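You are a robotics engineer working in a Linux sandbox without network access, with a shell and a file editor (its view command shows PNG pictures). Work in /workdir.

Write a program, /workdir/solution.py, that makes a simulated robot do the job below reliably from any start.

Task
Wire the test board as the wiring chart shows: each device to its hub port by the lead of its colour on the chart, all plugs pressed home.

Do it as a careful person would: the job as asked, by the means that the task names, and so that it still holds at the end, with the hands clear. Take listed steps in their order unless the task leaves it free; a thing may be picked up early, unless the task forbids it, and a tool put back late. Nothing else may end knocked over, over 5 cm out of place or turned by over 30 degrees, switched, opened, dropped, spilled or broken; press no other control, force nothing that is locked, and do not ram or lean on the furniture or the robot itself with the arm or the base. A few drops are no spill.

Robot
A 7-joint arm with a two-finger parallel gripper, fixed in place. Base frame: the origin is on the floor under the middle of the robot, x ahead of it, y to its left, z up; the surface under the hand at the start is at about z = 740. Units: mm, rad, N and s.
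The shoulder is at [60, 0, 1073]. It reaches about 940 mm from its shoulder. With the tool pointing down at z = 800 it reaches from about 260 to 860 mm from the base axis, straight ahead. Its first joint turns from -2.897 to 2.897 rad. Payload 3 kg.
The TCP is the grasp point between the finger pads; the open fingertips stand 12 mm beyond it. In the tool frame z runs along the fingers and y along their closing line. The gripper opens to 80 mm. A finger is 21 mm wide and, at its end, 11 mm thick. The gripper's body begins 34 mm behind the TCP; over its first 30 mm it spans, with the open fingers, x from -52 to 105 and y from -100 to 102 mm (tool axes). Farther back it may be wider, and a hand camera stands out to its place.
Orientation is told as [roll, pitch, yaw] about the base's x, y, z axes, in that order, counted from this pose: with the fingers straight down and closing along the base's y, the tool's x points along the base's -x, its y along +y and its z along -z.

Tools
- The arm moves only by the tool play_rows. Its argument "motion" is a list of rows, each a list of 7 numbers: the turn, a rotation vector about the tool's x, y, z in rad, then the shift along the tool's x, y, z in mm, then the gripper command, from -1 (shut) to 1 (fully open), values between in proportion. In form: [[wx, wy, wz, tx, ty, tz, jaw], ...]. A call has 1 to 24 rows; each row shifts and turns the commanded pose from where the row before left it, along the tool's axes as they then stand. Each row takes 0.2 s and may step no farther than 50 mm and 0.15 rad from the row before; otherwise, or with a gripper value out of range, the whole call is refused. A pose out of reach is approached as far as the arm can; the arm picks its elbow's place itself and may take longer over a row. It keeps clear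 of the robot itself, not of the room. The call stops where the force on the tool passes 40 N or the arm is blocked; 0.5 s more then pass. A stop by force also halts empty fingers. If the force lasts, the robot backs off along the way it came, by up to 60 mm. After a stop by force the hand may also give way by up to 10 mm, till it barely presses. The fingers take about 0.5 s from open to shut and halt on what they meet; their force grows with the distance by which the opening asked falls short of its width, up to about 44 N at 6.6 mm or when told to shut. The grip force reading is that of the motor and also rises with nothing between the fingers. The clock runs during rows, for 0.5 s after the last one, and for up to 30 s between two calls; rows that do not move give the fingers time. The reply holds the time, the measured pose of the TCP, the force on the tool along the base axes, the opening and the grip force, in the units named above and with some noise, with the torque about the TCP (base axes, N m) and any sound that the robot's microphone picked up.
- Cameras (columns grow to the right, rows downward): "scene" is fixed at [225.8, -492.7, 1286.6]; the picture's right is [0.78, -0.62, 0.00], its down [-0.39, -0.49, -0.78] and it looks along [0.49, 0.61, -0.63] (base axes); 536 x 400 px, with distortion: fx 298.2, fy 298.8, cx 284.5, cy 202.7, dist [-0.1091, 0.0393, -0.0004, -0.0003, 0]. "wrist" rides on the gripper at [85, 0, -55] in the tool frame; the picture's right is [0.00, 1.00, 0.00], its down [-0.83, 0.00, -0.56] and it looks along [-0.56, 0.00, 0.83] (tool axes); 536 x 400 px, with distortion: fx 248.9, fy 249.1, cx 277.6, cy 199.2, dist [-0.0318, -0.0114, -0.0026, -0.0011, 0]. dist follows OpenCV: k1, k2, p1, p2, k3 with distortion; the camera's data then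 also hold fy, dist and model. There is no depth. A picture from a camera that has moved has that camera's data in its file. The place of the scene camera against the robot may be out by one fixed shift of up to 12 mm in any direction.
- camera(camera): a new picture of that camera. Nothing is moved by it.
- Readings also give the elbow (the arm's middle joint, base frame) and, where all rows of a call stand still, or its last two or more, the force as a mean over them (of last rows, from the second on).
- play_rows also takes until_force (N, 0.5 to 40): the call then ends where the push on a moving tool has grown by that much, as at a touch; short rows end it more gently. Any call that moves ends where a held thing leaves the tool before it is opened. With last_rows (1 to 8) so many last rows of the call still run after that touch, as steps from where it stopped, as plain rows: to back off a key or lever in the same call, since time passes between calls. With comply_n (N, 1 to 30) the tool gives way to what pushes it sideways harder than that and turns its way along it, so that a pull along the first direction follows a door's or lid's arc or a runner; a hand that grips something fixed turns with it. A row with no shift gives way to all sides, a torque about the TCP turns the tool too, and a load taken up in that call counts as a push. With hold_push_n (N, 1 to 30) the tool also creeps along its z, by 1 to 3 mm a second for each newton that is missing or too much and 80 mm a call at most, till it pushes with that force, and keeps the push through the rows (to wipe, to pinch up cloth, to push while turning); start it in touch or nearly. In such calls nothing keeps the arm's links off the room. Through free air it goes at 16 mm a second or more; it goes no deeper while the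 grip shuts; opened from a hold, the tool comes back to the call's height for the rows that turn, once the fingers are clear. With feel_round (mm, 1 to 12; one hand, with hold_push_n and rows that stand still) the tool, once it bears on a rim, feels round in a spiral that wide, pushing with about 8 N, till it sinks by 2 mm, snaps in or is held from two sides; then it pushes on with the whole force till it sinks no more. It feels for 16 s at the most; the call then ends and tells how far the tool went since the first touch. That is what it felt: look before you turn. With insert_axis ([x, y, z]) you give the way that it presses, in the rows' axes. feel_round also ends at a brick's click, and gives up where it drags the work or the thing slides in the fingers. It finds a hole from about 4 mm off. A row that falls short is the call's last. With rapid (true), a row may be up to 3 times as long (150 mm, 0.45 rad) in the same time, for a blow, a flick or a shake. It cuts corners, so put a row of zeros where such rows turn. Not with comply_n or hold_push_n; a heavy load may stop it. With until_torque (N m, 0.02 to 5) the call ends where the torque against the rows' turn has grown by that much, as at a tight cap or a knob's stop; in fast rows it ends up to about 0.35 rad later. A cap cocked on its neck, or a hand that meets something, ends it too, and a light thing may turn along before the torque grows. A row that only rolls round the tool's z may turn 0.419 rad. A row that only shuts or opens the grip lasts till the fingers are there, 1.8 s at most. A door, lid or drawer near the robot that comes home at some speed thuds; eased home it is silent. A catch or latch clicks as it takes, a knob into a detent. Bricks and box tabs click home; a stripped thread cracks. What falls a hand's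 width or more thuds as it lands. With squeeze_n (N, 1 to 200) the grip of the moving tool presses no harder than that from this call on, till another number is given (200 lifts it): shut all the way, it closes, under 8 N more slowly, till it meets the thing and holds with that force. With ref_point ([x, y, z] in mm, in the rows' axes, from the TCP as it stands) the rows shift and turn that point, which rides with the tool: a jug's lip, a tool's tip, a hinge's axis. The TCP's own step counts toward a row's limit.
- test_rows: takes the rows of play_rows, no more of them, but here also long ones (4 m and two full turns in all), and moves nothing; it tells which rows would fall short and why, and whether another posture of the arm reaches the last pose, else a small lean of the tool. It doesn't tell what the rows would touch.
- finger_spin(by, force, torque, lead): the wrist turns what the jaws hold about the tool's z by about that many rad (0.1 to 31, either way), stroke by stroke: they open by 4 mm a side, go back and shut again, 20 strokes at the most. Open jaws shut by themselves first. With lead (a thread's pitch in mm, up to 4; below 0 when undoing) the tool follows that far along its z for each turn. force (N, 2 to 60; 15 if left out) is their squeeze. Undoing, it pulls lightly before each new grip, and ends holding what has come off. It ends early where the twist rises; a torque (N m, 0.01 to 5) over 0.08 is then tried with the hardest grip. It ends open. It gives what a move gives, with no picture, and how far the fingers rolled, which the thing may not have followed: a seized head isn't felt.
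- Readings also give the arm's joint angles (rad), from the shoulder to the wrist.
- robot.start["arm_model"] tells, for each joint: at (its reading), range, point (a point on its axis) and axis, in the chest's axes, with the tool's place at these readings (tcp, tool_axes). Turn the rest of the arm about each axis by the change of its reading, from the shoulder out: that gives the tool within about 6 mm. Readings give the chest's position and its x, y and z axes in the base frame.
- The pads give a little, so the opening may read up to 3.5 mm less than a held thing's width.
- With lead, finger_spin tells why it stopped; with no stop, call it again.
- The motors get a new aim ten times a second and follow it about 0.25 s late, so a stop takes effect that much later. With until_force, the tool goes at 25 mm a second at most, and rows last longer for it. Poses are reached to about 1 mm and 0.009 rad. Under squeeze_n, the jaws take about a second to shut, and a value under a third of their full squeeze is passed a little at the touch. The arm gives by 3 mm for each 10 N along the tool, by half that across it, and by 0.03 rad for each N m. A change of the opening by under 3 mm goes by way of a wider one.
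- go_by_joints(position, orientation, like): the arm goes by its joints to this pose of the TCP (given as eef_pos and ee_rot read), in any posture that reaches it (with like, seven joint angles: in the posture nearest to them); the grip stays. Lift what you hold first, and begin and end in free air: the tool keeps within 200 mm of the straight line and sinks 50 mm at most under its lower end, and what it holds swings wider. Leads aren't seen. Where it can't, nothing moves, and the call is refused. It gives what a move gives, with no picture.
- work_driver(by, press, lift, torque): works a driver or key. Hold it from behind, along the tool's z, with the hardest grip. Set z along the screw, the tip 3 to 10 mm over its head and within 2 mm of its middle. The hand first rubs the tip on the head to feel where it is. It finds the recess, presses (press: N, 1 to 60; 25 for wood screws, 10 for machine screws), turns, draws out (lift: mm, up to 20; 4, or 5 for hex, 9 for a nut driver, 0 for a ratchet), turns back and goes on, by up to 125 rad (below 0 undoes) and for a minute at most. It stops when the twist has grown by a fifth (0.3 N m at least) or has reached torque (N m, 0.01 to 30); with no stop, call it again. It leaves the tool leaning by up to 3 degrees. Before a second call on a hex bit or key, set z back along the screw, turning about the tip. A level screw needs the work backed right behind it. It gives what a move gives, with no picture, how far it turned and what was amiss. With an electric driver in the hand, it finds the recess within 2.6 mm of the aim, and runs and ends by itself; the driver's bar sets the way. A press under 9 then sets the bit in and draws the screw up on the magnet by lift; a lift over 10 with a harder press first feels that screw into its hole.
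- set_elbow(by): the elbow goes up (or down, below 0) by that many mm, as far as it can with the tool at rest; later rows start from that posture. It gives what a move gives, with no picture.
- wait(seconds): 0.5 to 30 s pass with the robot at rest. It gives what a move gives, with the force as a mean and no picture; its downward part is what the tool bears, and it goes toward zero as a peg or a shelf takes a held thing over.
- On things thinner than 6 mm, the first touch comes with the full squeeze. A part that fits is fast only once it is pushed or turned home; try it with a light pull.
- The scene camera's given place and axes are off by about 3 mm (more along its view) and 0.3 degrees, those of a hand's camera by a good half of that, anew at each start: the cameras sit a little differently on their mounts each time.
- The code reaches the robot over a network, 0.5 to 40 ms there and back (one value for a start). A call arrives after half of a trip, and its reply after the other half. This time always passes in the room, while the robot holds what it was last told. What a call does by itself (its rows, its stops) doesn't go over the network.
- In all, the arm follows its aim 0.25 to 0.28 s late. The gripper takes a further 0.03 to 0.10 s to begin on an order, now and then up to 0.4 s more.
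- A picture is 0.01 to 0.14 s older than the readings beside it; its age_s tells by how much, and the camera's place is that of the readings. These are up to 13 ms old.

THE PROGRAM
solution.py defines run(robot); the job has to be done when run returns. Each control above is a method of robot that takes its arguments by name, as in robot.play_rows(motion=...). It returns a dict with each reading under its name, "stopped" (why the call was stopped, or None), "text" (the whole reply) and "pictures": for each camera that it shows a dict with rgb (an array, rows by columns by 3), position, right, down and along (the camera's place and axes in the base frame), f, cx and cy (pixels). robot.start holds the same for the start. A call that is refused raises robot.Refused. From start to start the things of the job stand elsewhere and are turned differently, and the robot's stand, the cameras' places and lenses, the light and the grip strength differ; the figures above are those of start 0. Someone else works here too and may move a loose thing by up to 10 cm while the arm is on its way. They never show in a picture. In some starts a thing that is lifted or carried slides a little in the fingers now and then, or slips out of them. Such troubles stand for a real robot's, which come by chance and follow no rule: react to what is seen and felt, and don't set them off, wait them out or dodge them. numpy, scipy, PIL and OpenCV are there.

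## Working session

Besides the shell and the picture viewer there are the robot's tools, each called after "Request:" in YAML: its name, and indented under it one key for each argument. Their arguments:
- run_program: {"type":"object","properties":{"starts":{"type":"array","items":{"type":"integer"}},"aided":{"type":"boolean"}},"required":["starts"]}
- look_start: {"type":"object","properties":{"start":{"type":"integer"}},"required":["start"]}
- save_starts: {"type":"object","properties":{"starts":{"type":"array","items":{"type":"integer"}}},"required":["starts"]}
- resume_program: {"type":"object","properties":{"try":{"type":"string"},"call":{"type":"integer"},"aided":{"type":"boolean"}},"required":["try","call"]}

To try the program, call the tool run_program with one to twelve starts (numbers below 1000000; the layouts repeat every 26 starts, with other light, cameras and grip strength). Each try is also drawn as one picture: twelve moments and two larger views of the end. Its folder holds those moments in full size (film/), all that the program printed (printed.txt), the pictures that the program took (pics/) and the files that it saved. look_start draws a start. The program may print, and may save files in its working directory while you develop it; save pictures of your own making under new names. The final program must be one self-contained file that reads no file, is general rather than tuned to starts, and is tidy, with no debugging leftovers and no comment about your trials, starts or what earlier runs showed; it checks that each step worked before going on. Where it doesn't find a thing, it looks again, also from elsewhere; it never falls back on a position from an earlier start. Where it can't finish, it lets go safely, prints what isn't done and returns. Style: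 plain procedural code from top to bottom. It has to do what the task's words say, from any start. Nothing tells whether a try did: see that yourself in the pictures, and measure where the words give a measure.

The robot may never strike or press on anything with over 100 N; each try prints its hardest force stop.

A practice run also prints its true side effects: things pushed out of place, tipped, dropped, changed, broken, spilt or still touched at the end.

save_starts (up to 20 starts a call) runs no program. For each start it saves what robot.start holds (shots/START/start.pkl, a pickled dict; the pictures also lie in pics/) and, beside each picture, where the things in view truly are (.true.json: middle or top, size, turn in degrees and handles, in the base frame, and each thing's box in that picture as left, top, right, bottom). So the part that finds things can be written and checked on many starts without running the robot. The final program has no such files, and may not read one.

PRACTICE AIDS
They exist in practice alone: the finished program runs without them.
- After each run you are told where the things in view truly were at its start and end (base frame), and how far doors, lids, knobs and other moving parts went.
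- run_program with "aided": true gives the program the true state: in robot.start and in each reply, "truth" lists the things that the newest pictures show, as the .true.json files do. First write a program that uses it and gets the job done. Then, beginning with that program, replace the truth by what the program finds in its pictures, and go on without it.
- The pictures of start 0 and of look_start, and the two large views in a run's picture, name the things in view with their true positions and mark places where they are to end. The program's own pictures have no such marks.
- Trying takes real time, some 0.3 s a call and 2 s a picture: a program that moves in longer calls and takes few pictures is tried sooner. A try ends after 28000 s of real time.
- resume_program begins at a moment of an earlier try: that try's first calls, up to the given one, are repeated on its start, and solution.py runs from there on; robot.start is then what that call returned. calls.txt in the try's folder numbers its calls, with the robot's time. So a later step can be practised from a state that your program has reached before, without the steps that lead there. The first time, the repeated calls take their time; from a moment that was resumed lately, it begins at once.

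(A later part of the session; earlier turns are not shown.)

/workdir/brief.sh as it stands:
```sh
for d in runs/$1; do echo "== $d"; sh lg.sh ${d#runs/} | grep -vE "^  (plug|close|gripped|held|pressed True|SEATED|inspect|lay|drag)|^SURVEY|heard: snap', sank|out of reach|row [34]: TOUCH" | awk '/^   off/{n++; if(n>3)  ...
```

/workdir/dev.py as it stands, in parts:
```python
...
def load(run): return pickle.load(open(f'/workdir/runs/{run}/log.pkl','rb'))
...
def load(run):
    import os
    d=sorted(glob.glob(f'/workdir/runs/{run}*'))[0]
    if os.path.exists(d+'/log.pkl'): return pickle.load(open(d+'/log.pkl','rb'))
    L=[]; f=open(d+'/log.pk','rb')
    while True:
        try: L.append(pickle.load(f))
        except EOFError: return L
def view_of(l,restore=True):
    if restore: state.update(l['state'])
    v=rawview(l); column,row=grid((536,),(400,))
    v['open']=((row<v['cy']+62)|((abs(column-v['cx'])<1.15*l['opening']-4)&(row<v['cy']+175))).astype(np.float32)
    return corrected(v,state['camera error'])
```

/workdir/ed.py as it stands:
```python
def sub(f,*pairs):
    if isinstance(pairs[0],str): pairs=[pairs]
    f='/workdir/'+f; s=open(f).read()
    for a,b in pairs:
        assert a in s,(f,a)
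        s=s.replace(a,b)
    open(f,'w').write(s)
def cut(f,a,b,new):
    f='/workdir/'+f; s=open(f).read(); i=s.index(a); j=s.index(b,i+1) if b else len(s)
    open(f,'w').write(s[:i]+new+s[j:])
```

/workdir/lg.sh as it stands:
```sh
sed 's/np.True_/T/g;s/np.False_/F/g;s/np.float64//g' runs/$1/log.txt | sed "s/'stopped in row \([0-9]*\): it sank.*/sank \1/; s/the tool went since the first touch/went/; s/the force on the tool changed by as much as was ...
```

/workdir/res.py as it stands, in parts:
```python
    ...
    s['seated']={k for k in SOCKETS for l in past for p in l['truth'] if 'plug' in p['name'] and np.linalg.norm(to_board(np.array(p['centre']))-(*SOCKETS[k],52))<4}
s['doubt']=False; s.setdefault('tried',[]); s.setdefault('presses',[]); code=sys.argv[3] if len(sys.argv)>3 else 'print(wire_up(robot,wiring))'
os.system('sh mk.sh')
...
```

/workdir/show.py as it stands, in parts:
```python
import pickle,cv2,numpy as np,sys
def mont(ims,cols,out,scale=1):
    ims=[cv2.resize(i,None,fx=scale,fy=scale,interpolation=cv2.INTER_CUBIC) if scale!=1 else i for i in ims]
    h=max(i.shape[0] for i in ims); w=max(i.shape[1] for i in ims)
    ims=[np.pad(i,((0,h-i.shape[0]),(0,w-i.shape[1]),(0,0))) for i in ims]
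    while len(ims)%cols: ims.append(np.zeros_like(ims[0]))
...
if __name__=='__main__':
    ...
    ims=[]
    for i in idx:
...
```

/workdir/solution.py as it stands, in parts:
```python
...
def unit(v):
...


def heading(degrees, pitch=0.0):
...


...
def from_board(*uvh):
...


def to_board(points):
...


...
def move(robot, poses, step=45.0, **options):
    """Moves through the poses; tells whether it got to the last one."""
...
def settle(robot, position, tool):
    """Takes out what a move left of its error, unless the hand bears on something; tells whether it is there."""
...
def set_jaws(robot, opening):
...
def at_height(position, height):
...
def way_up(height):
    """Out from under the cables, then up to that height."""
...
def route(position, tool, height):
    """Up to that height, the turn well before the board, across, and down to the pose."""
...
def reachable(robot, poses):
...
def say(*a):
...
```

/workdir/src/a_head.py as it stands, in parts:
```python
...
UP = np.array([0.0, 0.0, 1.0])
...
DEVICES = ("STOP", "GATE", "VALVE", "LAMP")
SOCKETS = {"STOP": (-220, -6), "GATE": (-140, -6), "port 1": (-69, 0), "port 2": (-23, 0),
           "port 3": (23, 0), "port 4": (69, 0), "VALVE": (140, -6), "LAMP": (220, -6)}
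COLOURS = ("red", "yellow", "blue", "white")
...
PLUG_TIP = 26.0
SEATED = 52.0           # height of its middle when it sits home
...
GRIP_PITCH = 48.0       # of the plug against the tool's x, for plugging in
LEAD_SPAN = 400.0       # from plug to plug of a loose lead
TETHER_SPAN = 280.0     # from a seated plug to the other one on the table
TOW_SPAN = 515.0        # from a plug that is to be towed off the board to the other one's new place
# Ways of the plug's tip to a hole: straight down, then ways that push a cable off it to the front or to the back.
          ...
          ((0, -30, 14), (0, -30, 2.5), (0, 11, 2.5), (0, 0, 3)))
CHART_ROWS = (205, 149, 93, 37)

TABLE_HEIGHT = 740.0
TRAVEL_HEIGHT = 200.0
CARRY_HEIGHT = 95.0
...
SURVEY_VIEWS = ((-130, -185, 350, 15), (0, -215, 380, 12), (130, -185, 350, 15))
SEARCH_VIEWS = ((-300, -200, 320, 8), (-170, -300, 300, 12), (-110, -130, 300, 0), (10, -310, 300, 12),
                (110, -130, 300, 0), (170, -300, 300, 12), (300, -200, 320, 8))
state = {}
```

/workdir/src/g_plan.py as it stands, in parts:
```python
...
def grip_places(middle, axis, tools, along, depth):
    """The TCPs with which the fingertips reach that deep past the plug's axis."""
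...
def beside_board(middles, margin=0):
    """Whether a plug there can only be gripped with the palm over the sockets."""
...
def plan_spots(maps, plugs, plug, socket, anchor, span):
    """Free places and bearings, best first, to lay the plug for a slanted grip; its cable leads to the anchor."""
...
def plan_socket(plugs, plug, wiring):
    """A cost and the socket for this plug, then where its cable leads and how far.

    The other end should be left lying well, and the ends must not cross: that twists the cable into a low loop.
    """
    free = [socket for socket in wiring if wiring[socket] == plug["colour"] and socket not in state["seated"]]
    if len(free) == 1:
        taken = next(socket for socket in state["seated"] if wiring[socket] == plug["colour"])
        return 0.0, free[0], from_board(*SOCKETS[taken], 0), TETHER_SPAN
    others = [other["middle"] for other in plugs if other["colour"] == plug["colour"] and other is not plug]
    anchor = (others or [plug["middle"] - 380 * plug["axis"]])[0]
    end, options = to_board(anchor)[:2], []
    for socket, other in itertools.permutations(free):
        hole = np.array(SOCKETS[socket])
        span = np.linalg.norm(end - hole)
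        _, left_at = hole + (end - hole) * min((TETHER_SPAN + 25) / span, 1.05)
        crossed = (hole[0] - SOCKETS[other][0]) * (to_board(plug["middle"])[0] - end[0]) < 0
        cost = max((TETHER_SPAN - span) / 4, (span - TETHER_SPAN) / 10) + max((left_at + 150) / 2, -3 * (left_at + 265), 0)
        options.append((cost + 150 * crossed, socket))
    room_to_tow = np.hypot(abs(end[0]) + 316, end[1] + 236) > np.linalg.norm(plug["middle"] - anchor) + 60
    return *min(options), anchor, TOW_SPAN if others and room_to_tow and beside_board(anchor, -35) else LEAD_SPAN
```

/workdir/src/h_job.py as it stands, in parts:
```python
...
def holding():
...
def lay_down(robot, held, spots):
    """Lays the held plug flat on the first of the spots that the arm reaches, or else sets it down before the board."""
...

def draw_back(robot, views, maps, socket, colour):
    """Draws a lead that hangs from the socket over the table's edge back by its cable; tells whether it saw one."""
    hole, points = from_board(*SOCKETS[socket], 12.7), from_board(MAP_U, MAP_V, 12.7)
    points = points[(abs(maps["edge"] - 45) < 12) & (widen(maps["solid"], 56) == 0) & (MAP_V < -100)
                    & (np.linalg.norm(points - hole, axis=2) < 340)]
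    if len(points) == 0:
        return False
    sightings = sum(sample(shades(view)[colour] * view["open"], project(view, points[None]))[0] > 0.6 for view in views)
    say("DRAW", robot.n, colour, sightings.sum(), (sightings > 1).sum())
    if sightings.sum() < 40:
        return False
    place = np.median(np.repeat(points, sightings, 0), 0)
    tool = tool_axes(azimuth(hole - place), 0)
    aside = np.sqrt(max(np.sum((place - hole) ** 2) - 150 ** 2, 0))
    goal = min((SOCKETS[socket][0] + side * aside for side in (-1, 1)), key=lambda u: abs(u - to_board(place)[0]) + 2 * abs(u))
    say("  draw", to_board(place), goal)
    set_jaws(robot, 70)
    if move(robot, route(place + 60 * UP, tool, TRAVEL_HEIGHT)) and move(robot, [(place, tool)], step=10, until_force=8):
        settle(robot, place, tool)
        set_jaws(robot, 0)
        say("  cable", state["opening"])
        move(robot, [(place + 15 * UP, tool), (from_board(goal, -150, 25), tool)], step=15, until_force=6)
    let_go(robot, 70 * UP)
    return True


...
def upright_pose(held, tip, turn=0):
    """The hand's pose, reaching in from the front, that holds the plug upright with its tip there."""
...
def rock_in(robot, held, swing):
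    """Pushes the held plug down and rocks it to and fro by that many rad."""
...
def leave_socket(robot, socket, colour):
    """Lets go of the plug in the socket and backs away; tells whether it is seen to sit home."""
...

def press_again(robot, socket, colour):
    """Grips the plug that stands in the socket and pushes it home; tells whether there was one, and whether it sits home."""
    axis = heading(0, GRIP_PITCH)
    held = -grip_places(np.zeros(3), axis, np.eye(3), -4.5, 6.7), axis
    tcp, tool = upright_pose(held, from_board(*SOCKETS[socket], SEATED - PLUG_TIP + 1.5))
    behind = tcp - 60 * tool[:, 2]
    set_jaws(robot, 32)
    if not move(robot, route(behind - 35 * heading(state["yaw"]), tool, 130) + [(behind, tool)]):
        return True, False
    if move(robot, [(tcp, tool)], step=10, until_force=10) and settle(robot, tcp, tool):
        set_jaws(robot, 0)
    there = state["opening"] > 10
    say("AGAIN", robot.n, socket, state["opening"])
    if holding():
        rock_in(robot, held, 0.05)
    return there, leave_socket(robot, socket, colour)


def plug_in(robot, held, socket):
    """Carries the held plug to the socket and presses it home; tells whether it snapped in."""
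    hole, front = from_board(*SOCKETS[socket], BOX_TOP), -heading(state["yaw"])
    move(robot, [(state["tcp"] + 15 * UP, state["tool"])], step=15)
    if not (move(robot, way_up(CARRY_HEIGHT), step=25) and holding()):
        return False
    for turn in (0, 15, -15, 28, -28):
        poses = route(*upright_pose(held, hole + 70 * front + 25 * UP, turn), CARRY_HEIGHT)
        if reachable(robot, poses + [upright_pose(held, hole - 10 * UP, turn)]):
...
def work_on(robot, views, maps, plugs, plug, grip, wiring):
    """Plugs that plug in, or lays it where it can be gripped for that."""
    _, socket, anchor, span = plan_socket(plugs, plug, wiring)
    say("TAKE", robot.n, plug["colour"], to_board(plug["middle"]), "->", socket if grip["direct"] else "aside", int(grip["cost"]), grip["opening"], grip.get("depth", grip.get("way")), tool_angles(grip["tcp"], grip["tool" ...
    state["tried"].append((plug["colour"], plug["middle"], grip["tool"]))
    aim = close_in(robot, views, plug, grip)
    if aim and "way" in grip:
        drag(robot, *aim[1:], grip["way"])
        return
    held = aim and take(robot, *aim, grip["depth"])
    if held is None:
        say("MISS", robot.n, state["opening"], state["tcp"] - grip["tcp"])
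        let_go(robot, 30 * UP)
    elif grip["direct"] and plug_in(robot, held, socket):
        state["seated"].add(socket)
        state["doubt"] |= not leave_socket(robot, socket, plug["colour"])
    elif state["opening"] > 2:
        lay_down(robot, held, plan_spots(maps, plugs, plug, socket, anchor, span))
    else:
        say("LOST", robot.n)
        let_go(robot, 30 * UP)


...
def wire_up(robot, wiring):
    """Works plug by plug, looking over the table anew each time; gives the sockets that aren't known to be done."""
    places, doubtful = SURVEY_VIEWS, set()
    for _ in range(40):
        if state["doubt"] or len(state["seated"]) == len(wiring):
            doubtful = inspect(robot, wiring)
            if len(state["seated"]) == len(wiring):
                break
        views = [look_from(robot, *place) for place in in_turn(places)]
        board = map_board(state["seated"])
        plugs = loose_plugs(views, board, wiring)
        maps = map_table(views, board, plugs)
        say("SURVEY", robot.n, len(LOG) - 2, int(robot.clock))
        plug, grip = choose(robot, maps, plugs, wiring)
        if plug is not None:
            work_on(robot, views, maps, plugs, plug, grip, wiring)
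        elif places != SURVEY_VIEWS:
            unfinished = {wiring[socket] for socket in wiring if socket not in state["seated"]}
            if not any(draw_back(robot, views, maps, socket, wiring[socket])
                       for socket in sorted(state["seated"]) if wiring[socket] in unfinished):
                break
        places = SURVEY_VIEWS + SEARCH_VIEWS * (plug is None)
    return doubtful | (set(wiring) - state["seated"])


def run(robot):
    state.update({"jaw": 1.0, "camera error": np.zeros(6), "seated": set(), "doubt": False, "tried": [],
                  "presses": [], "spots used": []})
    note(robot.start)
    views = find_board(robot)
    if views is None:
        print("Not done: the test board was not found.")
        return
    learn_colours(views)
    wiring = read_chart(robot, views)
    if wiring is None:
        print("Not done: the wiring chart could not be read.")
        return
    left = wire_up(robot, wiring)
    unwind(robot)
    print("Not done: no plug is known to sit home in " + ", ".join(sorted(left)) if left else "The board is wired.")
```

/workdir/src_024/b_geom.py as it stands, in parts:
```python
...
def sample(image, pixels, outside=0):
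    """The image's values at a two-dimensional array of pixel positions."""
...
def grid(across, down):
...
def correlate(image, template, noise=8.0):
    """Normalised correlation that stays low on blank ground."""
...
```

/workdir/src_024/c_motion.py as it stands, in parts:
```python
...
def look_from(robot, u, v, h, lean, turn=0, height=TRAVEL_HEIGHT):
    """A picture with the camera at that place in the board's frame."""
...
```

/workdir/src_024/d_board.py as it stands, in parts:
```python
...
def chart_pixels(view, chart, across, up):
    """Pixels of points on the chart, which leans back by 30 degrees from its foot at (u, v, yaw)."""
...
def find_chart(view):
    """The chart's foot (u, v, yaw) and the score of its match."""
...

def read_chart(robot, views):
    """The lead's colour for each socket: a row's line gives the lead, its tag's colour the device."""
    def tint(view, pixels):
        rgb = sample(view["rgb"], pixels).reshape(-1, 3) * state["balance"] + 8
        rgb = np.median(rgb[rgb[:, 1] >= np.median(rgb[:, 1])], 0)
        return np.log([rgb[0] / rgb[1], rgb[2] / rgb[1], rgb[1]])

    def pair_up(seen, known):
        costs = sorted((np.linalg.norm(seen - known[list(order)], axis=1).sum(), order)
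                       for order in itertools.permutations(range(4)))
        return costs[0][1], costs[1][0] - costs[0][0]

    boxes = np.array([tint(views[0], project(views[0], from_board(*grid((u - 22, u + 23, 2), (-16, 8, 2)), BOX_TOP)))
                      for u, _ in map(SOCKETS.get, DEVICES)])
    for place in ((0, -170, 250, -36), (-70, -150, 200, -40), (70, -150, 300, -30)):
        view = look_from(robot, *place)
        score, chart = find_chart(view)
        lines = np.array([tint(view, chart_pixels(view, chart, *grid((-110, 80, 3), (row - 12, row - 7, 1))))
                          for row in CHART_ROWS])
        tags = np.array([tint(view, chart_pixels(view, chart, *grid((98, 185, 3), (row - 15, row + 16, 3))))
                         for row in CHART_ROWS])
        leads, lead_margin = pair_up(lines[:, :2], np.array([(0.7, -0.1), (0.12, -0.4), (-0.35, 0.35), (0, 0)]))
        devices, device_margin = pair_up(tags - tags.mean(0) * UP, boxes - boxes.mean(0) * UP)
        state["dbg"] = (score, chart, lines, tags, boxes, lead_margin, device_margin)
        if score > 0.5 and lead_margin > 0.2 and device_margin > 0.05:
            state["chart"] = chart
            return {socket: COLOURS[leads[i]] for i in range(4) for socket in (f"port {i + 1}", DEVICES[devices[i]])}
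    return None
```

```bash
cd /workdir; sh brief.sh 028_start0 80; sh lg.sh 028_start0 | tail -22 | cut -c1-150; python3 - <<'E'
from dev import *
L=load('028_start18'); print([l['tag'] for l in L])
state.update(L[-1]['state'])
class R: pass
views=[view_of(l,False) for l in L]
it=iter(views[-3:])
import dev
def lf(robot,*a):
    if 'dbg' in state and len(state['dbg'])==7:
        d=state['dbg']; print(round(d[0],2),np.round(d[1]),'\n',d[2].round(2).tolist(),'\n',d[3].round(2).tolist(),'\n',d[4].round(2).tolist(),d[5:])
    return next(it)
read_chart.__globals__['look_from']=lf
print(read_chart(None,views[-8:-3])); d=state['dbg']; print(round(d[0],2),np.round(d[1]),'\n',d[2].round(2).tolist(),'\n',d[3].round(2).tolist(),'\n',d[4].round(2).tolist(),d[5:], state['balance'])
M=load('028_start0')
mont([L[i]['pic']['rgb'][:,:,::-1] for i in (-8,-3,-2)]+[M[i]['pic']['rgb'][:,:,::-1] for i in (-7,-5,-4)],3,'v/a.png',1)
E
```

```text
== runs/028_start0
35 yellow [-221,-73] aside 60 0 65 [2,-28,-0]
57 yellow [-204,-134] aside 41 [123,0,0]
84 yellow [96,-69] aside 59 0 65 [2,-28,-0]
107 red [-81,-68] aside 60 0 65 [-25,-28,0]
130 white [206,-227] VALVE 2 [85,48,0]
169 white [-139,-182] port 1 -144 [-52,44,-0]
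   # 191 ['went: [-1, -1, -3]', sank 24
  pressed False [-0,-1,-6]
   # 192 ['heard: snap'] [0, -2, 18] 
  rocked True [-0,-0,-9]
   off 194 [0,0,-9] 0.02 [1.695, 0.916, -0.768, 2.053, -0.36, -0.461, 0.998]
DOUBT port 1 [1, 0.41, 1.02, 0.33]
AGAIN 216 port 1 12.90
   off 219 [0,0,-9] 0.01 [1.566, 0.813, -0.637, 2.007, -0.463, -0.298, 0.965]
247 yellow [-288,-155] GATE 4 [-43,48,0]
287 yellow [87,-123] aside -70 32 3.50 [37,-25,7]
316 yellow [56,-176] port 3 -147 [2,48,0]
358 red [287,-177] port 2 3 [78,44,0]
394 red [-103,-149] aside -83 32 3.50 [114,0,-7]
424 red [-101,-224] STOP -145 [-51,48,-0]
466 blue [-171,-166] aside 42 [2,0,0]
491 blue [59,-57] aside 167 21 2.00 [76,-11,-13]
MISS 499 20.50 [-1,1,6]
513 blue [59,-56] aside 237 21 2.00 [77,-11,-13]
MISS 522 21.30 [-2,0,6]
536 blue [59,-56] aside 307 21 2.00 [76,-11,-13]
MISS 545 21.30 [-1,0,6]
559 blue [59,-56] aside 377 21 2.00 [77,-11,-13]
MISS 568 21.60 [-0,1,8]
582 blue [-257,-223] port 4 4 [-35,48,-0]
622 blue [62,-57] aside 55 0 65 [-6,-28,0]
646 blue [62,-57] aside 125 0 65 [-6,-28,0]
DRAW 696 blue 0 0
  gripped 13.00 [-0.1,0.2,0.2]
  held [-4.5,-0.,8.9] 48.30 -0.80 0.55 true[-3.9, -0.1, 9.1] tilt3 lean-42
   # 605 play_rows ['went: [-0.4, -0.4, -6.7]', 'heard: snap', sank 19
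  pressed True [-0.5,0.9,-9.7]
  SEATED port 4 [0.2, 0.76, 1.0, 0.43]
SURVEY 621 103 850
  plug blue [62.2,-57.7,7.4] -6 flat 1.02 buried 0 0.00 LAMP [(205, False)]
TAKE 622 blue [62.2,-57.7,7.4] -> aside 55 0 65 [-6.1,-28.,0.]
  close 1.00 [-0.3,0.1,0.] 0.13 err[0.3, 0.1, 0.5] tilt90
   # 630 play_rows ["stopped in row 3: TOUCH"] [-3.6, -2.8, 2.8] [0.953, 0.771, -0.155, 1.957, -0.325, -0.072, 0.515]
  drag [-0.1,0.2,14.4]
  drag [-1.5,-0.5,-0.1]
SURVEY 645 107 883
  plug blue [62.4,-57.6,7.4] -6 flat 0.99 buried 0 0.00 LAMP [(275, False)]
TAKE 646 blue [62.4,-57.6,7.4] -> aside 125 0 65 [-6.6,-28.,0.]
  close 0.99 [-0.1,-0.5,0.] 0.69 err[0.7, -0.6, 0.5] tilt90
  drag [0.1,0.1,1.8]
SURVEY 666 111 914
  plug blue [62.7,-57.8,7.4] -6 flat 0.99 buried 0 0.00 LAMP []
SURVEY 696 121 940
  plug blue [62.3,-57.7,7.4] -7 flat 1.03 buried 0 0.00 LAMP []
DRAW 696 blue 0 0
['find_board #4', 'find_board #7', 'find_board #10', 'find_board #14', 'find_board #17', 'find_board #20', 'read_chart #23', 'read_chart #26', 'read_chart #29']
0.68 [ 40. 126.   3.] 
 [[-0.0, -0.0, 5.570000171661377], [0.38999998569488525, -0.07999999821186066, 5.159999847412109], [-0.0, -0.25999999046325684, 5.570000171661377], [-0.30000001192092896, 0.1899999976158142, 5.380000114440918]] 
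 [[-0.0, -0.0, 5.570000171661377], [-0.0, -0.28999999165534973, 5.570000171661377], [-0.17000000178813934, 0.029999999329447746, 5.539999961853027], [-0.0, -0.0, 5.570000171661377]] 
 [[0.07999999821186066, -0.3199999928474426, 5.46999979019165], [-0.20000000298023224, 0.14000000059604645, 5.329999923706055], [-0.0, 0.019999999552965164, 5.510000228881836], [-0.0, -0.0, 5.570000171661377]] (np.float64(0.47860930701190973), np.float64(0.0))
0.63 [ 40. 126.   3.] 
 [[-0.0, -0.0, 5.570000171661377], [0.41999998688697815, -0.05999999865889549, 5.139999866485596], [-0.0, -0.3100000023841858, 5.570000171661377], [-0.28999999165534973, 0.25, 5.309999942779541]] 
 [[-0.0, 0.009999999776482582, 5.559999942779541], [0.019999999552965164, -0.33000001311302185, 5.550000190734863], [-0.17000000178813934, 0.10000000149011612, 5.46999979019165], [-0.0, -0.0, 5.570000171661377]] 
 [[0.07999999821186066, -0.3199999928474426, 5.46999979019165], [-0.20000000298023224, 0.14000000059604645, 5.329999923706055], [-0.0, 0.019999999552965164, 5.510000228881836], [-0.0, -0.0, 5.570000171661377]] (np.float64(0.5631023807461051), np.float64(0.016352851073491492))
None
0.67 [ 40. 126.   3.] 
 [[-0.0, -0.0, 5.570000171661377], [0.5099999904632568, -0.07999999821186066, 5.03000020980835], [-0.0, -0.3100000023841858, 5.570000171661377], [-0.3199999928474426, 0.2800000011920929, 5.28000020980835]] 
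 [[-0.0, -0.0, 5.570000171661377], [0.009999999776482582, -0.3400000035762787, 5.559999942779541], [-0.18000000715255737, 0.09000000357627869, 5.480000019073486], [-0.0, -0.0, 5.570000171661377]] 
 [[0.07999999821186066, -0.3199999928474426, 5.46999979019165], [-0.20000000298023224, 0.14000000059604645, 5.329999923706055], [-0.0, 0.019999999552965164, 5.510000228881836], [-0.0, -0.0, 5.570000171661377]] (np.float64(0.5682976779641914), np.float64(0.0)) [0.9956897  1.         0.99590164]
```

View /workdir/v/a.png

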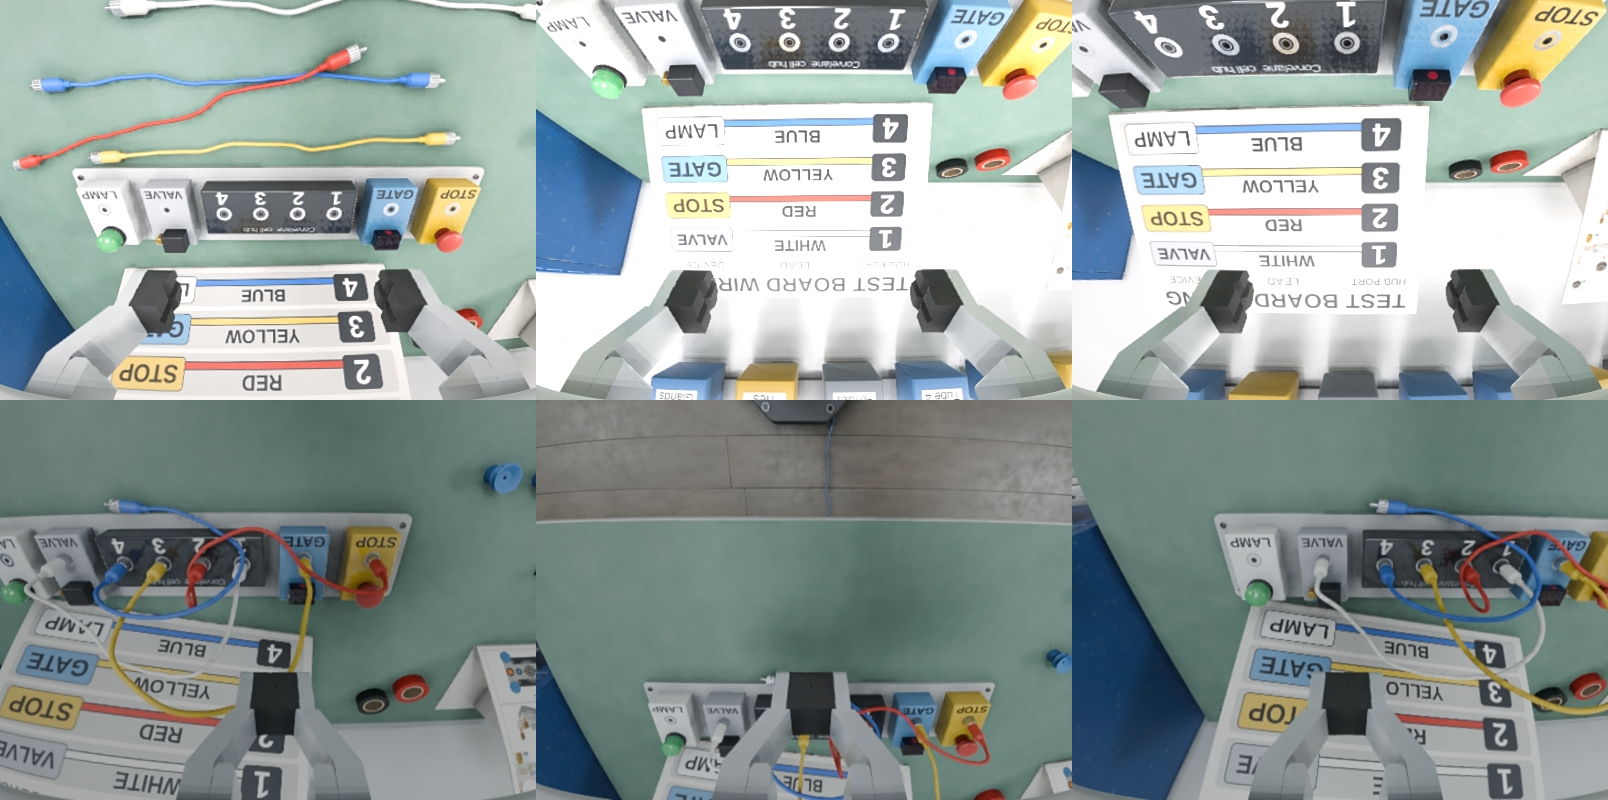

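```bash
cd /workdir && cat > t_tags.py <<'E'
from dev import *
out=[]
for d in sorted(glob.glob('runs/028*'))[:12:2]+['runs/028_start18']:
    L=load(d[5:]); l=[l for l in L if l['tag'].startswith('read_chart')][0]; v=view_of(l); s,chart=find_chart(v)
    out.append(np.vstack([sample(v['rgb'],chart_pixels(v,chart,*grid((80,202,0.6),(row+24,row-24,-0.6))))[:,:,::-1] for row in CHART_ROWS]))
cv2.imwrite('v/a.png',np.hstack(out))
E
python3 t_tags.py; sh lg.sh 028_start0 | grep "plug blue" | cut -c1-60 | awk '{printf "%s %s | ", $3, $4} NR%2==0{print ""}' | head -14
```

```text
[-159.6,-127.1,7.4] 179 | [246.1,-125.6,7.4] -6 | 
[-159.1,-127.8,7.4] 180 | [246.5,-125.8,7.4] -7 | 
[-159.2,-127.5,7.4] 179 | [247.,-125.7,7.4] -8 | 
[-159.3,-127.3,7.4] 178 | [244.8,-129.8,7.4] 7 | 
[-159.3,-128.1,7.4] 176 | [245.3,-129.4,7.4] 8 | 
[-159.5,-127.9,7.4] 177 | [244.8,-129.7,7.4] 8 | 
[-159.7,-128.,7.4] 176 | [245.1,-129.6,7.4] 8 | 
[-159.6,-127.9,7.4] 176 | [245.6,-129.5,7.4] 9 | 
[-159.2,-128.,7.4] 176 | [244.8,-129.8,7.4] 8 | 
[-159.3,-128.1,7.4] 176 | [244.8,-129.8,7.4] 8 | 
[-157.2,-128.,7.4] 171 | [235.3,-122.5,7.4] -11 | 
[-149.4,-170.9,7.4] 143 | [208.3,-119.9,7.4] -3 | 
[-171.5,-166.5,7.4] -87 | [121.7,-74.7,7.4] -16 | 
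[59.9,-57.1,7.4] -16 | [-257.6,-224.2,7.4] -127 | 
```

View /workdir/v/a.png

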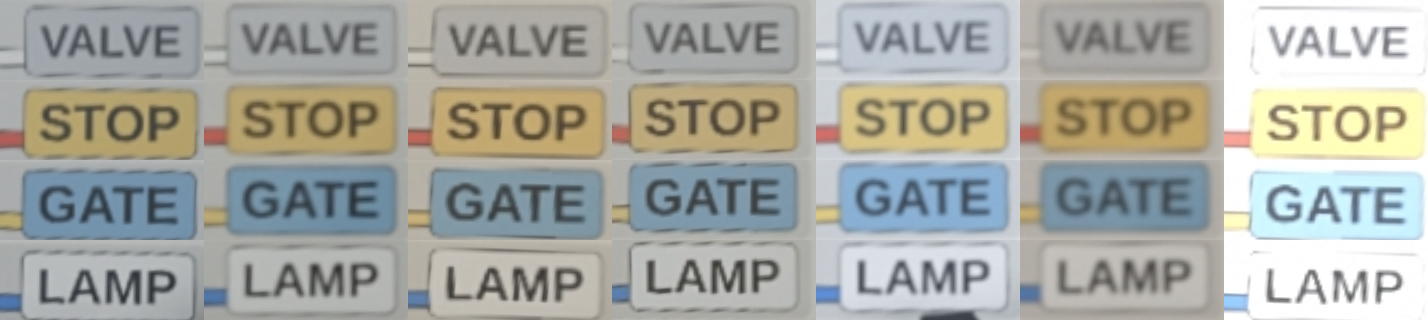

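```bash
cd /workdir && python3 - <<'E'
from ed import *
cut('src/d_board.py','def read_chart(',None,'''def lettering(word):
    """The word as it fills a tag on the chart, at a pixel for each mm."""
    letters = []
    for letter in word:
        ink = cv2.putText(np.zeros((80, 80), np.uint8), letter, (10, 65), cv2.FONT_HERSHEY_SIMPLEX, 2, 255, 8)
        left, top, width, height = cv2.boundingRect(ink)
        letters.append(cv2.resize(ink[top:top + height, left - 1:left + width + 1], (width, 50)))
    ink = cv2.resize(np.hstack(letters).astype(np.float32), (83, 20), interpolation=cv2.INTER_AREA)
    return cv2.GaussianBlur(np.pad(ink, 3), (0, 0), 1.2)


def pair_up(costs):
    """The best column for each row of costs, no two alike, and by how much that beats the next best choice."""
    totals = sorted((costs[range(4), order].sum(), order) for order in itertools.permutations(range(4)))
    return totals[0][1], totals[1][0] - totals[0][0]


def read_chart(robot):
    """The lead's colour for each socket: a row's line gives the lead, the word on its tag the device."""
    for place in ((0, -170, 250, -36), (-70, -150, 200, -40), (70, -150, 300, -30)):
        view = look_from(robot, *place)
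        score, chart = find_chart(view)
        tints, words = [], []
        for row in CHART_ROWS:
            line = sample(view["rgb"], chart_pixels(view, chart, *grid((-110, 80, 3), (row - 12, row - 7, 1))))
            red, green, blue = np.median(line, (0, 1)) * state["balance"] + 8
            tints.append(np.log([red / green, blue / green]))
            tag = -sample(view["grey"], chart_pixels(view, chart, *grid((86, 203, 1), (row + 21, row - 21, -1))))
            words.append([correlate(tag, lettering(name), noise=2).max() for name in DEVICES])
        leads, lead_margin = pair_up(np.linalg.norm(np.array(tints)[:, None] - LINE_TINTS, axis=2))
        devices, device_margin = pair_up(-np.array(words))
        state["dbg"] = (score, chart, tints, words, lead_margin, device_margin)
        if score > 0.5 and lead_margin > 0.2 and device_margin > 0.1:
            state["chart"] = chart
            return {socket: COLOURS[leads[i]] for i in range(4) for socket in (f"port {i + 1}", DEVICES[devices[i]])}
    return None
''')
sub('src/a_head.py','CHART_ROWS = (205, 149, 93, 37)\n','CHART_ROWS = (205, 149, 93, 37)\nLINE_TINTS = ((0.7, -0.1), (0.12, -0.4), (-0.35, 0.35), (0, 0))   # log of red and of blue over green, for COLOURS\n')
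sub('src/h_job.py','read_chart(robot, views)','read_chart(robot)')
E
cat > t_tags.py <<'E'
from dev import *
for d in sorted(glob.glob('runs/02[248]*')):
    L=load(d[5:])
    for l in [l for l in L if l['tag'].startswith('read_chart')]:
        v=view_of(l); read_chart.__globals__['look_from']=lambda *a:v
        w=read_chart(None); s=state['dbg']; W=np.array(s[3])[:,[2,0,1,3]]
        print(d[5:],w and ''.join(w[k][0] for k in ('VALVE','STOP','GATE','LAMP','port 1','port 2','port 3','port 4')),round(s[0],2),np.diag(W).round(2),(W-np.eye(4)).max(1).round(2),np.round(s[4:],2))
E
python3 t_tags.py
```

```text
022_start1 wrybwryb 0.66 [0.91 0.86 0.82 0.82] [0.52 0.42 0.38 0.47] [0.67 0.8 ]
022_start17 wrybwryb 0.61 [0.86 0.82 0.77 0.77] [0.47 0.39 0.36 0.42] [0.76 0.79]
022_start2 wrybwryb 0.65 [0.89 0.89 0.82 0.82] [0.51 0.4  0.4  0.47] [0.79 0.81]
022_start4 wrybwryb 0.62 [0.89 0.89 0.83 0.85] [0.52 0.43 0.4  0.45] [0.64 0.81]
022_start6 wrybwryb 0.64 [0.89 0.91 0.85 0.87] [0.52 0.46 0.44 0.48] [0.75 0.8 ]
022_start7 wrybwryb 0.63 [0.9  0.88 0.82 0.86] [0.52 0.41 0.39 0.47] [0.58 0.85]
024_start10 wrybwryb 0.61 [0.89 0.9  0.83 0.84] [0.5  0.42 0.41 0.47] [0.65 0.84]
024_start11 wrybwryb 0.6 [0.87 0.83 0.82 0.85] [0.53 0.41 0.38 0.46] [0.73 0.81]
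024_start12 wrybwryb 0.63 [0.87 0.89 0.8  0.82] [0.5  0.43 0.41 0.46] [0.69 0.78]
024_start3 wrybwryb 0.59 [0.86 0.82 0.8  0.8 ] [0.49 0.39 0.37 0.44] [0.83 0.79]
024_start4 wrybwryb 0.62 [0.9  0.89 0.82 0.85] [0.51 0.44 0.4  0.46] [0.64 0.82]
024_start5 wrybwryb 0.64 [0.87 0.86 0.8  0.81] [0.47 0.38 0.39 0.45] [0.61 0.84]
024_start8 wrybwryb 0.61 [0.88 0.88 0.81 0.83] [0.51 0.41 0.39 0.48] [0.69 0.82]
024_start9 wrybwryb 0.63 [0.88 0.86 0.79 0.81] [0.47 0.4  0.39 0.46] [0.61 0.8 ]
028_start0 wrybwryb 0.65 [0.88 0.82 0.79 0.79] [0.48 0.4  0.36 0.43] [0.8  0.78]
028_start1 wrybwryb 0.66 [0.9  0.85 0.82 0.82] [0.53 0.43 0.38 0.44] [0.68 0.81]
028_start10 wrybwryb 0.61 [0.88 0.89 0.82 0.84] [0.5  0.42 0.41 0.47] [0.65 0.82]
028_start13 wrybwryb 0.66 [0.88 0.88 0.82 0.83] [0.49 0.41 0.41 0.47] [0.64 0.82]
028_start14 wrybwryb 0.63 [0.87 0.82 0.79 0.8 ] [0.5  0.4  0.36 0.42] [0.61 0.79]
028_start15 wrybwryb 0.64 [0.9  0.9  0.84 0.86] [0.52 0.44 0.41 0.49] [0.8  0.82]
028_start16 wrybwryb 0.63 [0.88 0.88 0.79 0.81] [0.49 0.4  0.39 0.45] [0.56 0.8 ]
028_start18 wrybwryb 0.68 [0.86 0.81 0.78 0.74] [0.48 0.38 0.37 0.41] [0.48 0.76]
028_start18 wrybwryb 0.63 [0.84 0.79 0.78 0.74] [0.48 0.38 0.35 0.4 ] [0.56 0.75]
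028_start18 wrybwryb 0.67 [0.86 0.81 0.76 0.75] [0.48 0.37 0.38 0.43] [0.57 0.75]
028_start2 wrybwryb 0.64 [0.87 0.89 0.82 0.83] [0.49 0.43 0.4  0.46] [0.79 0.8 ]
028_start4 wrybwryb 0.62 [0.89 0.9  0.84 0.85] [0.52 0.44 0.4  0.47] [0.65 0.83]
028_start6 wrybwryb 0.63 [0.89 0.91 0.84 0.88] [0.52 0.46 0.44 0.49] [0.73 0.8 ]
028_start7 wrybwryb 0.62 [0.89 0.86 0.84 0.86] [0.52 0.42 0.39 0.47] [0.57 0.83]
```

```bash
cd /workdir && python3 - <<'E'
from ed import *
sub('src/a_head.py',"TOW_SPAN = 515.0        # from a plug that is to be towed off the board to the other one's new place","TOW_SPAN = 530.0        # from a plug that is to be towed off the board to where the other one is drawn")
sub('src/g_plan.py','''    room_to_tow = np.hypot(abs(end[0]) + 316, end[1] + 236) > np.linalg.norm(plug["middle"] - anchor) + 60
    return *min(options), anchor, TOW_SPAN if others and room_to_tow and beside_board(anchor, -35) else LEAD_SPAN''',
'''    towing = others and beside_board(anchor, -35) and state["tows"].count(plug["colour"]) < 2
    return *min(options), anchor, TOW_SPAN if towing else LEAD_SPAN''')
sub('src/h_job.py','''def draw_back(robot,''','''def tow(robot, plugs, plug):
    """Draws the held plug so far to the front that the lead's other end leaves the board; gives that end's new place."""
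    state["tows"].append(plug["colour"])
    end = next((other for other in plugs if other["colour"] == plug["colour"] and other is not plug), plug)
    side = 1 if end["axis"] @ heading(state["yaw"] - 90) + to_board(end["middle"])[0] / 300 < 0 else -1
    for slant in (45, 35, 25):
        way = heading(state["yaw"] + 180 + side * (90 - slant))
        poses = [*way_up(CARRY_HEIGHT), (at_height(end["middle"] + TOW_SPAN * way, CARRY_HEIGHT), state["tool"])]
        if reachable(robot, poses):
            ok = move(robot, poses, step=25, until_force=8)
            say("TOW", robot.n, to_board(end["middle"]), to_board(state["tcp"]), ok, state["opening"])
            break
    return state["tcp"] + LEAD_SPAN * unit(end["middle"] - state["tcp"])


def draw_back(robot,''')
cut('src/h_job.py','def press_again(','def plug_in(','''def grip_in_socket(robot, socket):
    """Shuts the fingers on the plug that stands in the socket; gives its pose in the tool's axes, or None."""
    axis = heading(0, GRIP_PITCH)
    held = -grip_places(np.zeros(3), axis, np.eye(3), -4.5, 6.7), axis
    tcp, tool = upright_pose(held, from_board(*SOCKETS[socket], SEATED - PLUG_TIP + 1.5))
    behind = tcp - 60 * tool[:, 2]
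    set_jaws(robot, 32)
    if (move(robot, route(behind - 35 * heading(state["yaw"]), tool, 130) + [(behind, tool)])
            and move(robot, [(tcp, tool)], step=10, until_force=10) and settle(robot, tcp, tool)):
        set_jaws(robot, 0)
    say("AGAIN", robot.n, socket, state["opening"])
    return held if holding() else None


def press_again(robot, socket, colour):
    """Pushes the plug in the socket home; tells whether there was one, and whether it sits home."""
    held = grip_in_socket(robot, socket)
    there = state["opening"] > 10
    if held is not None:
        rock_in(robot, held, 0.05)
    return there, leave_socket(robot, socket, colour)


def start_anew(robot, maps, plugs, socket, colour):
    """Pulls the plug from the socket and tows its lead off the board, as the other end can't be gripped where it is."""
    held = grip_in_socket(robot, socket)
    if held is None:
        state["doubt"] |= not leave_socket(robot, socket, colour)
        return
    move(robot, [(state["tcp"] + 25 * UP, state["tool"])], step=4)
    state["seated"].remove(socket)
    plug = {"colour": colour, "middle": from_board(*SOCKETS[socket], SEATED), "axis": -UP}
    anchor = tow(robot, plugs, plug)
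    lay_down(robot, held, plan_spots(maps, [other for other in plugs if other["colour"] != colour], plug, socket, anchor, LEAD_SPAN))


''')
sub('src/h_job.py','''    elif state["opening"] > 2:
        lay_down(''','''    elif state["opening"] > 2:
        if span == TOW_SPAN:
            anchor, span = tow(robot, plugs, plug), LEAD_SPAN
        lay_down(''')
sub('src/h_job.py','''            unfinished = {wiring[socket] for socket in wiring if socket not in state["seated"]}
            if not any(draw_back(robot, views, maps, socket, wiring[socket])
                       for socket in sorted(state["seated"]) if wiring[socket] in unfinished):
                break
        places = SURVEY_VIEWS + SEARCH_VIEWS * (plug is None)
''','''            unfinished = {wiring[socket] for socket in wiring if socket not in state["seated"]}
            begun = [socket for socket in sorted(state["seated"]) if wiring[socket] in unfinished]
            if not begun:
                break
            if not draw_back(robot, views, maps, begun[0], wiring[begun[0]]):
                start_anew(robot, maps, plugs, begun[0], wiring[begun[0]])
        places = SURVEY_VIEWS + SEARCH_VIEWS * (plug is None and places == SURVEY_VIEWS)
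''')
sub('src/h_job.py','"presses": [], "spots used": []','"presses": [], "tows": [], "spots used": []')
sub('res.py',"s.setdefault('presses',[]);","s.setdefault('presses',[]); s.setdefault('tows',[]);")
E
sh mk.sh; cat > probe_anew.py <<'E'
_choose=choose; DONE=[]
def choose(robot, maps, plugs, wiring):
    n=len(state["seated"])
    if n in (3,7) and DONE.count(n)<2:
        DONE.append(n); say("PROBE none"); return None,None
    return _choose(robot, maps, plugs, wiring)
E
cat probe_anew.py >> solution.py; python3 -c "import solution"
```

```text
(no output)
```

Request:
save_starts:
  starts: [26,27,28,29,30,31,32,33,34,35,36,37,38,39,40,41,42,43,44,52]

```text
shots/26: start.pkl, pics/000_scene.true.json, pics/000_wrist.true.json
shots/27: start.pkl, pics/000_scene.true.json, pics/000_wrist.true.json
shots/28: start.pkl, pics/000_scene.true.json, pics/000_wrist.true.json
shots/29: start.pkl, pics/000_scene.true.json, pics/000_wrist.true.json
shots/30: start.pkl, pics/000_scene.true.json, pics/000_wrist.true.json
shots/31: start.pkl, pics/000_scene.true.json, pics/000_wrist.true.json
shots/32: start.pkl, pics/000_scene.true.json, pics/000_wrist.true.json
shots/33: start.pkl, pics/000_scene.true.json, pics/000_wrist.true.json
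shots/34: start.pkl, pics/000_scene.true.json, pics/000_wrist.true.json
shots/35: start.pkl, pics/000_scene.true.json, pics/000_wrist.true.json
shots/36: start.pkl, pics/000_scene.true.json, pics/000_wrist.true.json
shots/37: start.pkl, pics/000_scene.true.json, pics/000_wrist.true.json
shots/38: start.pkl, pics/000_scene.true.json, pics/000_wrist.true.json
shots/39: start.pkl, pics/000_scene.true.json, pics/000_wrist.true.json
shots/40: start.pkl, pics/000_scene.true.json, pics/000_wrist.true.json
shots/41: start.pkl, pics/000_scene.true.json, pics/000_wrist.true.json
shots/42: start.pkl, pics/000_scene.true.json, pics/000_wrist.true.json
shots/43: start.pkl, pics/000_scene.true.json, pics/000_wrist.true.json
shots/44: start.pkl, pics/000_scene.true.json, pics/000_wrist.true.json
shots/52: start.pkl, pics/000_scene.true.json, pics/000_wrist.true.json
```

Request:
run_program:
  starts: [0,18,10,8]
  aided: true

```text
start 0: the program ran to its end; ended at 899 s after 584 calls; force stops 0; side effects: red lead a on the floor; red lead b on the floor; picture: runs/030_start0/film.png
truly, at the start (base frame, mm): red lead middle [497.0, 428.0, 751.0]; red plug middle [456.0, 622.0, 784.0], turned 17.0 degrees; red plug middle [581.0, 246.0, 747.0], turned 34.0 degrees; yellow lead middle [442.0, 553.0, 743.0]; yellow plug middle [293.0, 692.0, 747.0], turned 48.0 degrees; yellow plug middle [589.0, 411.0, 747.0], turned 46.0 degrees; white lead middle [353.0, 432.0, 743.0]; white plug middle [217.0, 584.0, 747.0], turned 42.0 degrees; white plug middle [488.0, 279.0, 747.0], turned 42.0 degrees; blue lead middle [446.0, 469.0, 745.0]; blue plug middle [299.0, 610.0, 747.0], turned 45.0 degrees; blue plug middle [588.0, 323.0, 747.0], turned 38.0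 degrees; wiring chart middle [684.0, 689.0, 873.0], turned -55.0 degrees
truly, at the end (base frame, mm): red lead middle [313.0, 226.0, 4.0]; red plug middle [197.0, 296.0, 7.0], turned -54.0 degrees; red plug middle [513.0, 196.0, 7.0], turned 84.0 degrees; yellow lead middle [470.0, 632.0, 895.0]; yellow plug middle [399.0, 682.0, 792.0], turned 67.0 degrees; yellow plug middle [518.0, 570.0, 792.0], turned -158.0 degrees; white lead middle [524.0, 570.0, 890.0]; white plug middle [453.0, 635.0, 792.0], turned 67.0 degrees; white plug middle [597.0, 484.0, 792.0], turned -21.0 degrees; blue lead middle [608.0, 504.0, 895.0]; blue plug middle [551.0, 538.0, 792.0], turned 68.0 degrees; blue plug middle [653.0, 427.0, 792.0], turned -67.0 degrees; suction cup middle [187.0, 768.0, 753.0], turned 45.0 degrees; buffer sleeve middle [106.0, 707.0, 752.0], turned 45.0 degrees; suction cup middle [142.0, 812.0, 753.0], turned 45.0 degrees; buffer sleeve middle [64.0, 750.0, 752.0], turned 45.0 degrees
Not done: no plug is known to sit home in STOP, port 2

start 18: the program ran to its end; ended at 1164 s after 763 calls; force stops 0; side effects: none; picture: runs/030_start18/film.png
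truly, at the start (base frame, mm): red lead middle [585.0, 417.0, 743.0]; red plug middle [406.0, 513.0, 747.0], turned 65.0 degrees; red plug middle [762.0, 314.0, 747.0], turned 60.0 degrees; yellow lead middle [526.0, 526.0, 743.0]; yellow plug middle [375.0, 662.0, 747.0], turned 48.0 degrees; yellow plug middle [678.0, 389.0, 747.0], turned 48.0 degrees; white lead middle [375.0, 474.0, 743.0]; white plug middle [228.0, 616.0, 747.0], turned 46.0 degrees; white plug middle [521.0, 332.0, 747.0], turned 46.0 degrees; blue lead middle [501.0, 445.0, 743.0]; blue plug middle [357.0, 589.0, 747.0], turned 45.0 degrees; blue plug middle [646.0, 302.0, 747.0], turned 45.0 degrees
truly, at the end (base frame, mm): red lead middle [517.0, 653.0, 830.0]; red plug middle [413.0, 738.0, 792.0], turned -157.0 degrees; red plug middle [558.0, 604.0, 793.0], turned 115.0 degrees; yellow lead middle [520.0, 640.0, 822.0]; yellow plug middle [469.0, 682.0, 792.0], turned 112.0 degrees; yellow plug middle [588.0, 570.0, 793.0], turned -157.0 degrees; white lead middle [586.0, 576.0, 819.0]; white plug middle [524.0, 635.0, 792.0], turned 113.0 degrees; white plug middle [667.0, 484.0, 792.0], turned -112.0 degrees; blue lead middle [666.0, 503.0, 893.0]; blue plug middle [621.0, 538.0, 792.0], turned 113.0 degrees; blue plug middle [724.0, 427.0, 793.0], turned -113.0 degrees; wiring chart middle [755.0, 713.0, 873.0], turned -44.0 degrees
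The board is wired.

start 10: the program ran to its end; ended at 1164 s after 775 calls; force stops 0; side effects: none; picture: runs/030_start10/film.png
truly, at the start (base frame, mm): red lead middle [609.0, 408.0, 743.0]; red plug middle [424.0, 492.0, 747.0], turned 71.0 degrees; red plug middle [787.0, 308.0, 747.0], turned 59.0 degrees; yellow lead middle [577.0, 428.0, 744.0]; yellow plug middle [458.0, 590.0, 747.0], turned 45.0 degrees; yellow plug middle [711.0, 280.0, 747.0], turned 55.0 degrees; white lead middle [393.0, 463.0, 743.0]; white plug middle [274.0, 627.0, 747.0], turned 36.0 degrees; white plug middle [513.0, 298.0, 747.0], turned 36.0 degrees; blue lead middle [521.0, 421.0, 743.0]; blue plug middle [380.0, 568.0, 747.0], turned 45.0 degrees; blue plug middle [662.0, 274.0, 747.0], turned 44.0 degrees
truly, at the end (base frame, mm): red lead middle [511.0, 661.0, 877.0]; red plug middle [448.0, 703.0, 792.0], turned -22.0 degrees; red plug middle [591.0, 567.0, 793.0], turned 110.0 degrees; yellow lead middle [562.0, 562.0, 799.0]; yellow plug middle [505.0, 646.0, 792.0], turned -113.0 degrees; yellow plug middle [624.0, 535.0, 792.0], turned -114.0 degrees; white lead middle [624.0, 537.0, 886.0]; white plug middle [559.0, 600.0, 792.0], turned 112.0 degrees; white plug middle [703.0, 448.0, 792.0], turned -111.0 degrees; blue lead middle [715.0, 454.0, 896.0]; blue plug middle [657.0, 503.0, 792.0], turned -158.0 degrees; blue plug middle [760.0, 392.0, 793.0], turned 112.0 degrees; wiring chart middle [861.0, 630.0, 873.0], turned -51.0 degrees
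The board is wired.

start 8: the program ran to its end; ended at 985 s after 730 calls; force stops 0; side effects: none; picture: runs/030_start8/film.png
truly, at the start (base frame, mm): red lead middle [390.0, 377.0, 743.0]; red plug middle [233.0, 507.0, 747.0], turned 51.0 degrees; red plug middle [548.0, 248.0, 747.0], turned 50.0 degrees; yellow lead middle [421.0, 488.0, 743.0]; yellow plug middle [290.0, 644.0, 747.0], turned 40.0 degrees; yellow plug middle [552.0, 331.0, 747.0], turned 40.0 degrees; white lead middle [278.0, 405.0, 743.0]; white plug middle [122.0, 537.0, 747.0], turned 50.0 degrees; white plug middle [433.0, 273.0, 747.0], turned 50.0 degrees; blue lead middle [304.0, 552.0, 743.0]; blue plug middle [171.0, 706.0, 747.0], turned 41.0 degrees; blue plug middle [438.0, 398.0, 747.0], turned 41.0 degrees; buffer sleeve middle [35.0, 707.0, 752.0], turned 45.0 degrees; buffer sleeve middle [-7.0, 750.0, 752.0], turned 45.0 degrees; suction cup middle [116.0, 768.0, 753.0], turned 45.0 degrees; buffer sleeve middle [-49.0, 792.0, 752.0], turned 45.0 degrees
truly, at the end (base frame, mm): red lead middle [360.0, 690.0, 889.0]; red plug middle [272.0, 738.0, 792.0], turned 68.0 degrees; red plug middle [415.0, 603.0, 792.0], turned -113.0 degrees; yellow lead middle [351.0, 645.0, 808.0]; yellow plug middle [328.0, 682.0, 792.0], turned 69.0 degrees; yellow plug middle [447.0, 571.0, 793.0], turned -109.0 degrees; white lead middle [465.0, 587.0, 882.0]; white plug middle [382.0, 636.0, 792.0], turned 112.0 degrees; white plug middle [526.0, 484.0, 792.0], turned -113.0 degrees; blue lead middle [524.0, 491.0, 894.0]; blue plug middle [480.0, 538.0, 792.0], turned -66.0 degrees; blue plug middle [583.0, 427.0, 792.0], turned -22.0 degrees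; suction cup middle [116.0, 768.0, 753.0], turned 45.0 degrees; buffer sleeve middle [35.0, 707.0, 752.0], turned 45.0 degrees; suction cup middle [71.0, 812.0, 753.0], turned 45.0 degrees; buffer sleeve middle [-7.0, 750.0, 752.0], turned 45.0 degrees
The board is wired.
```

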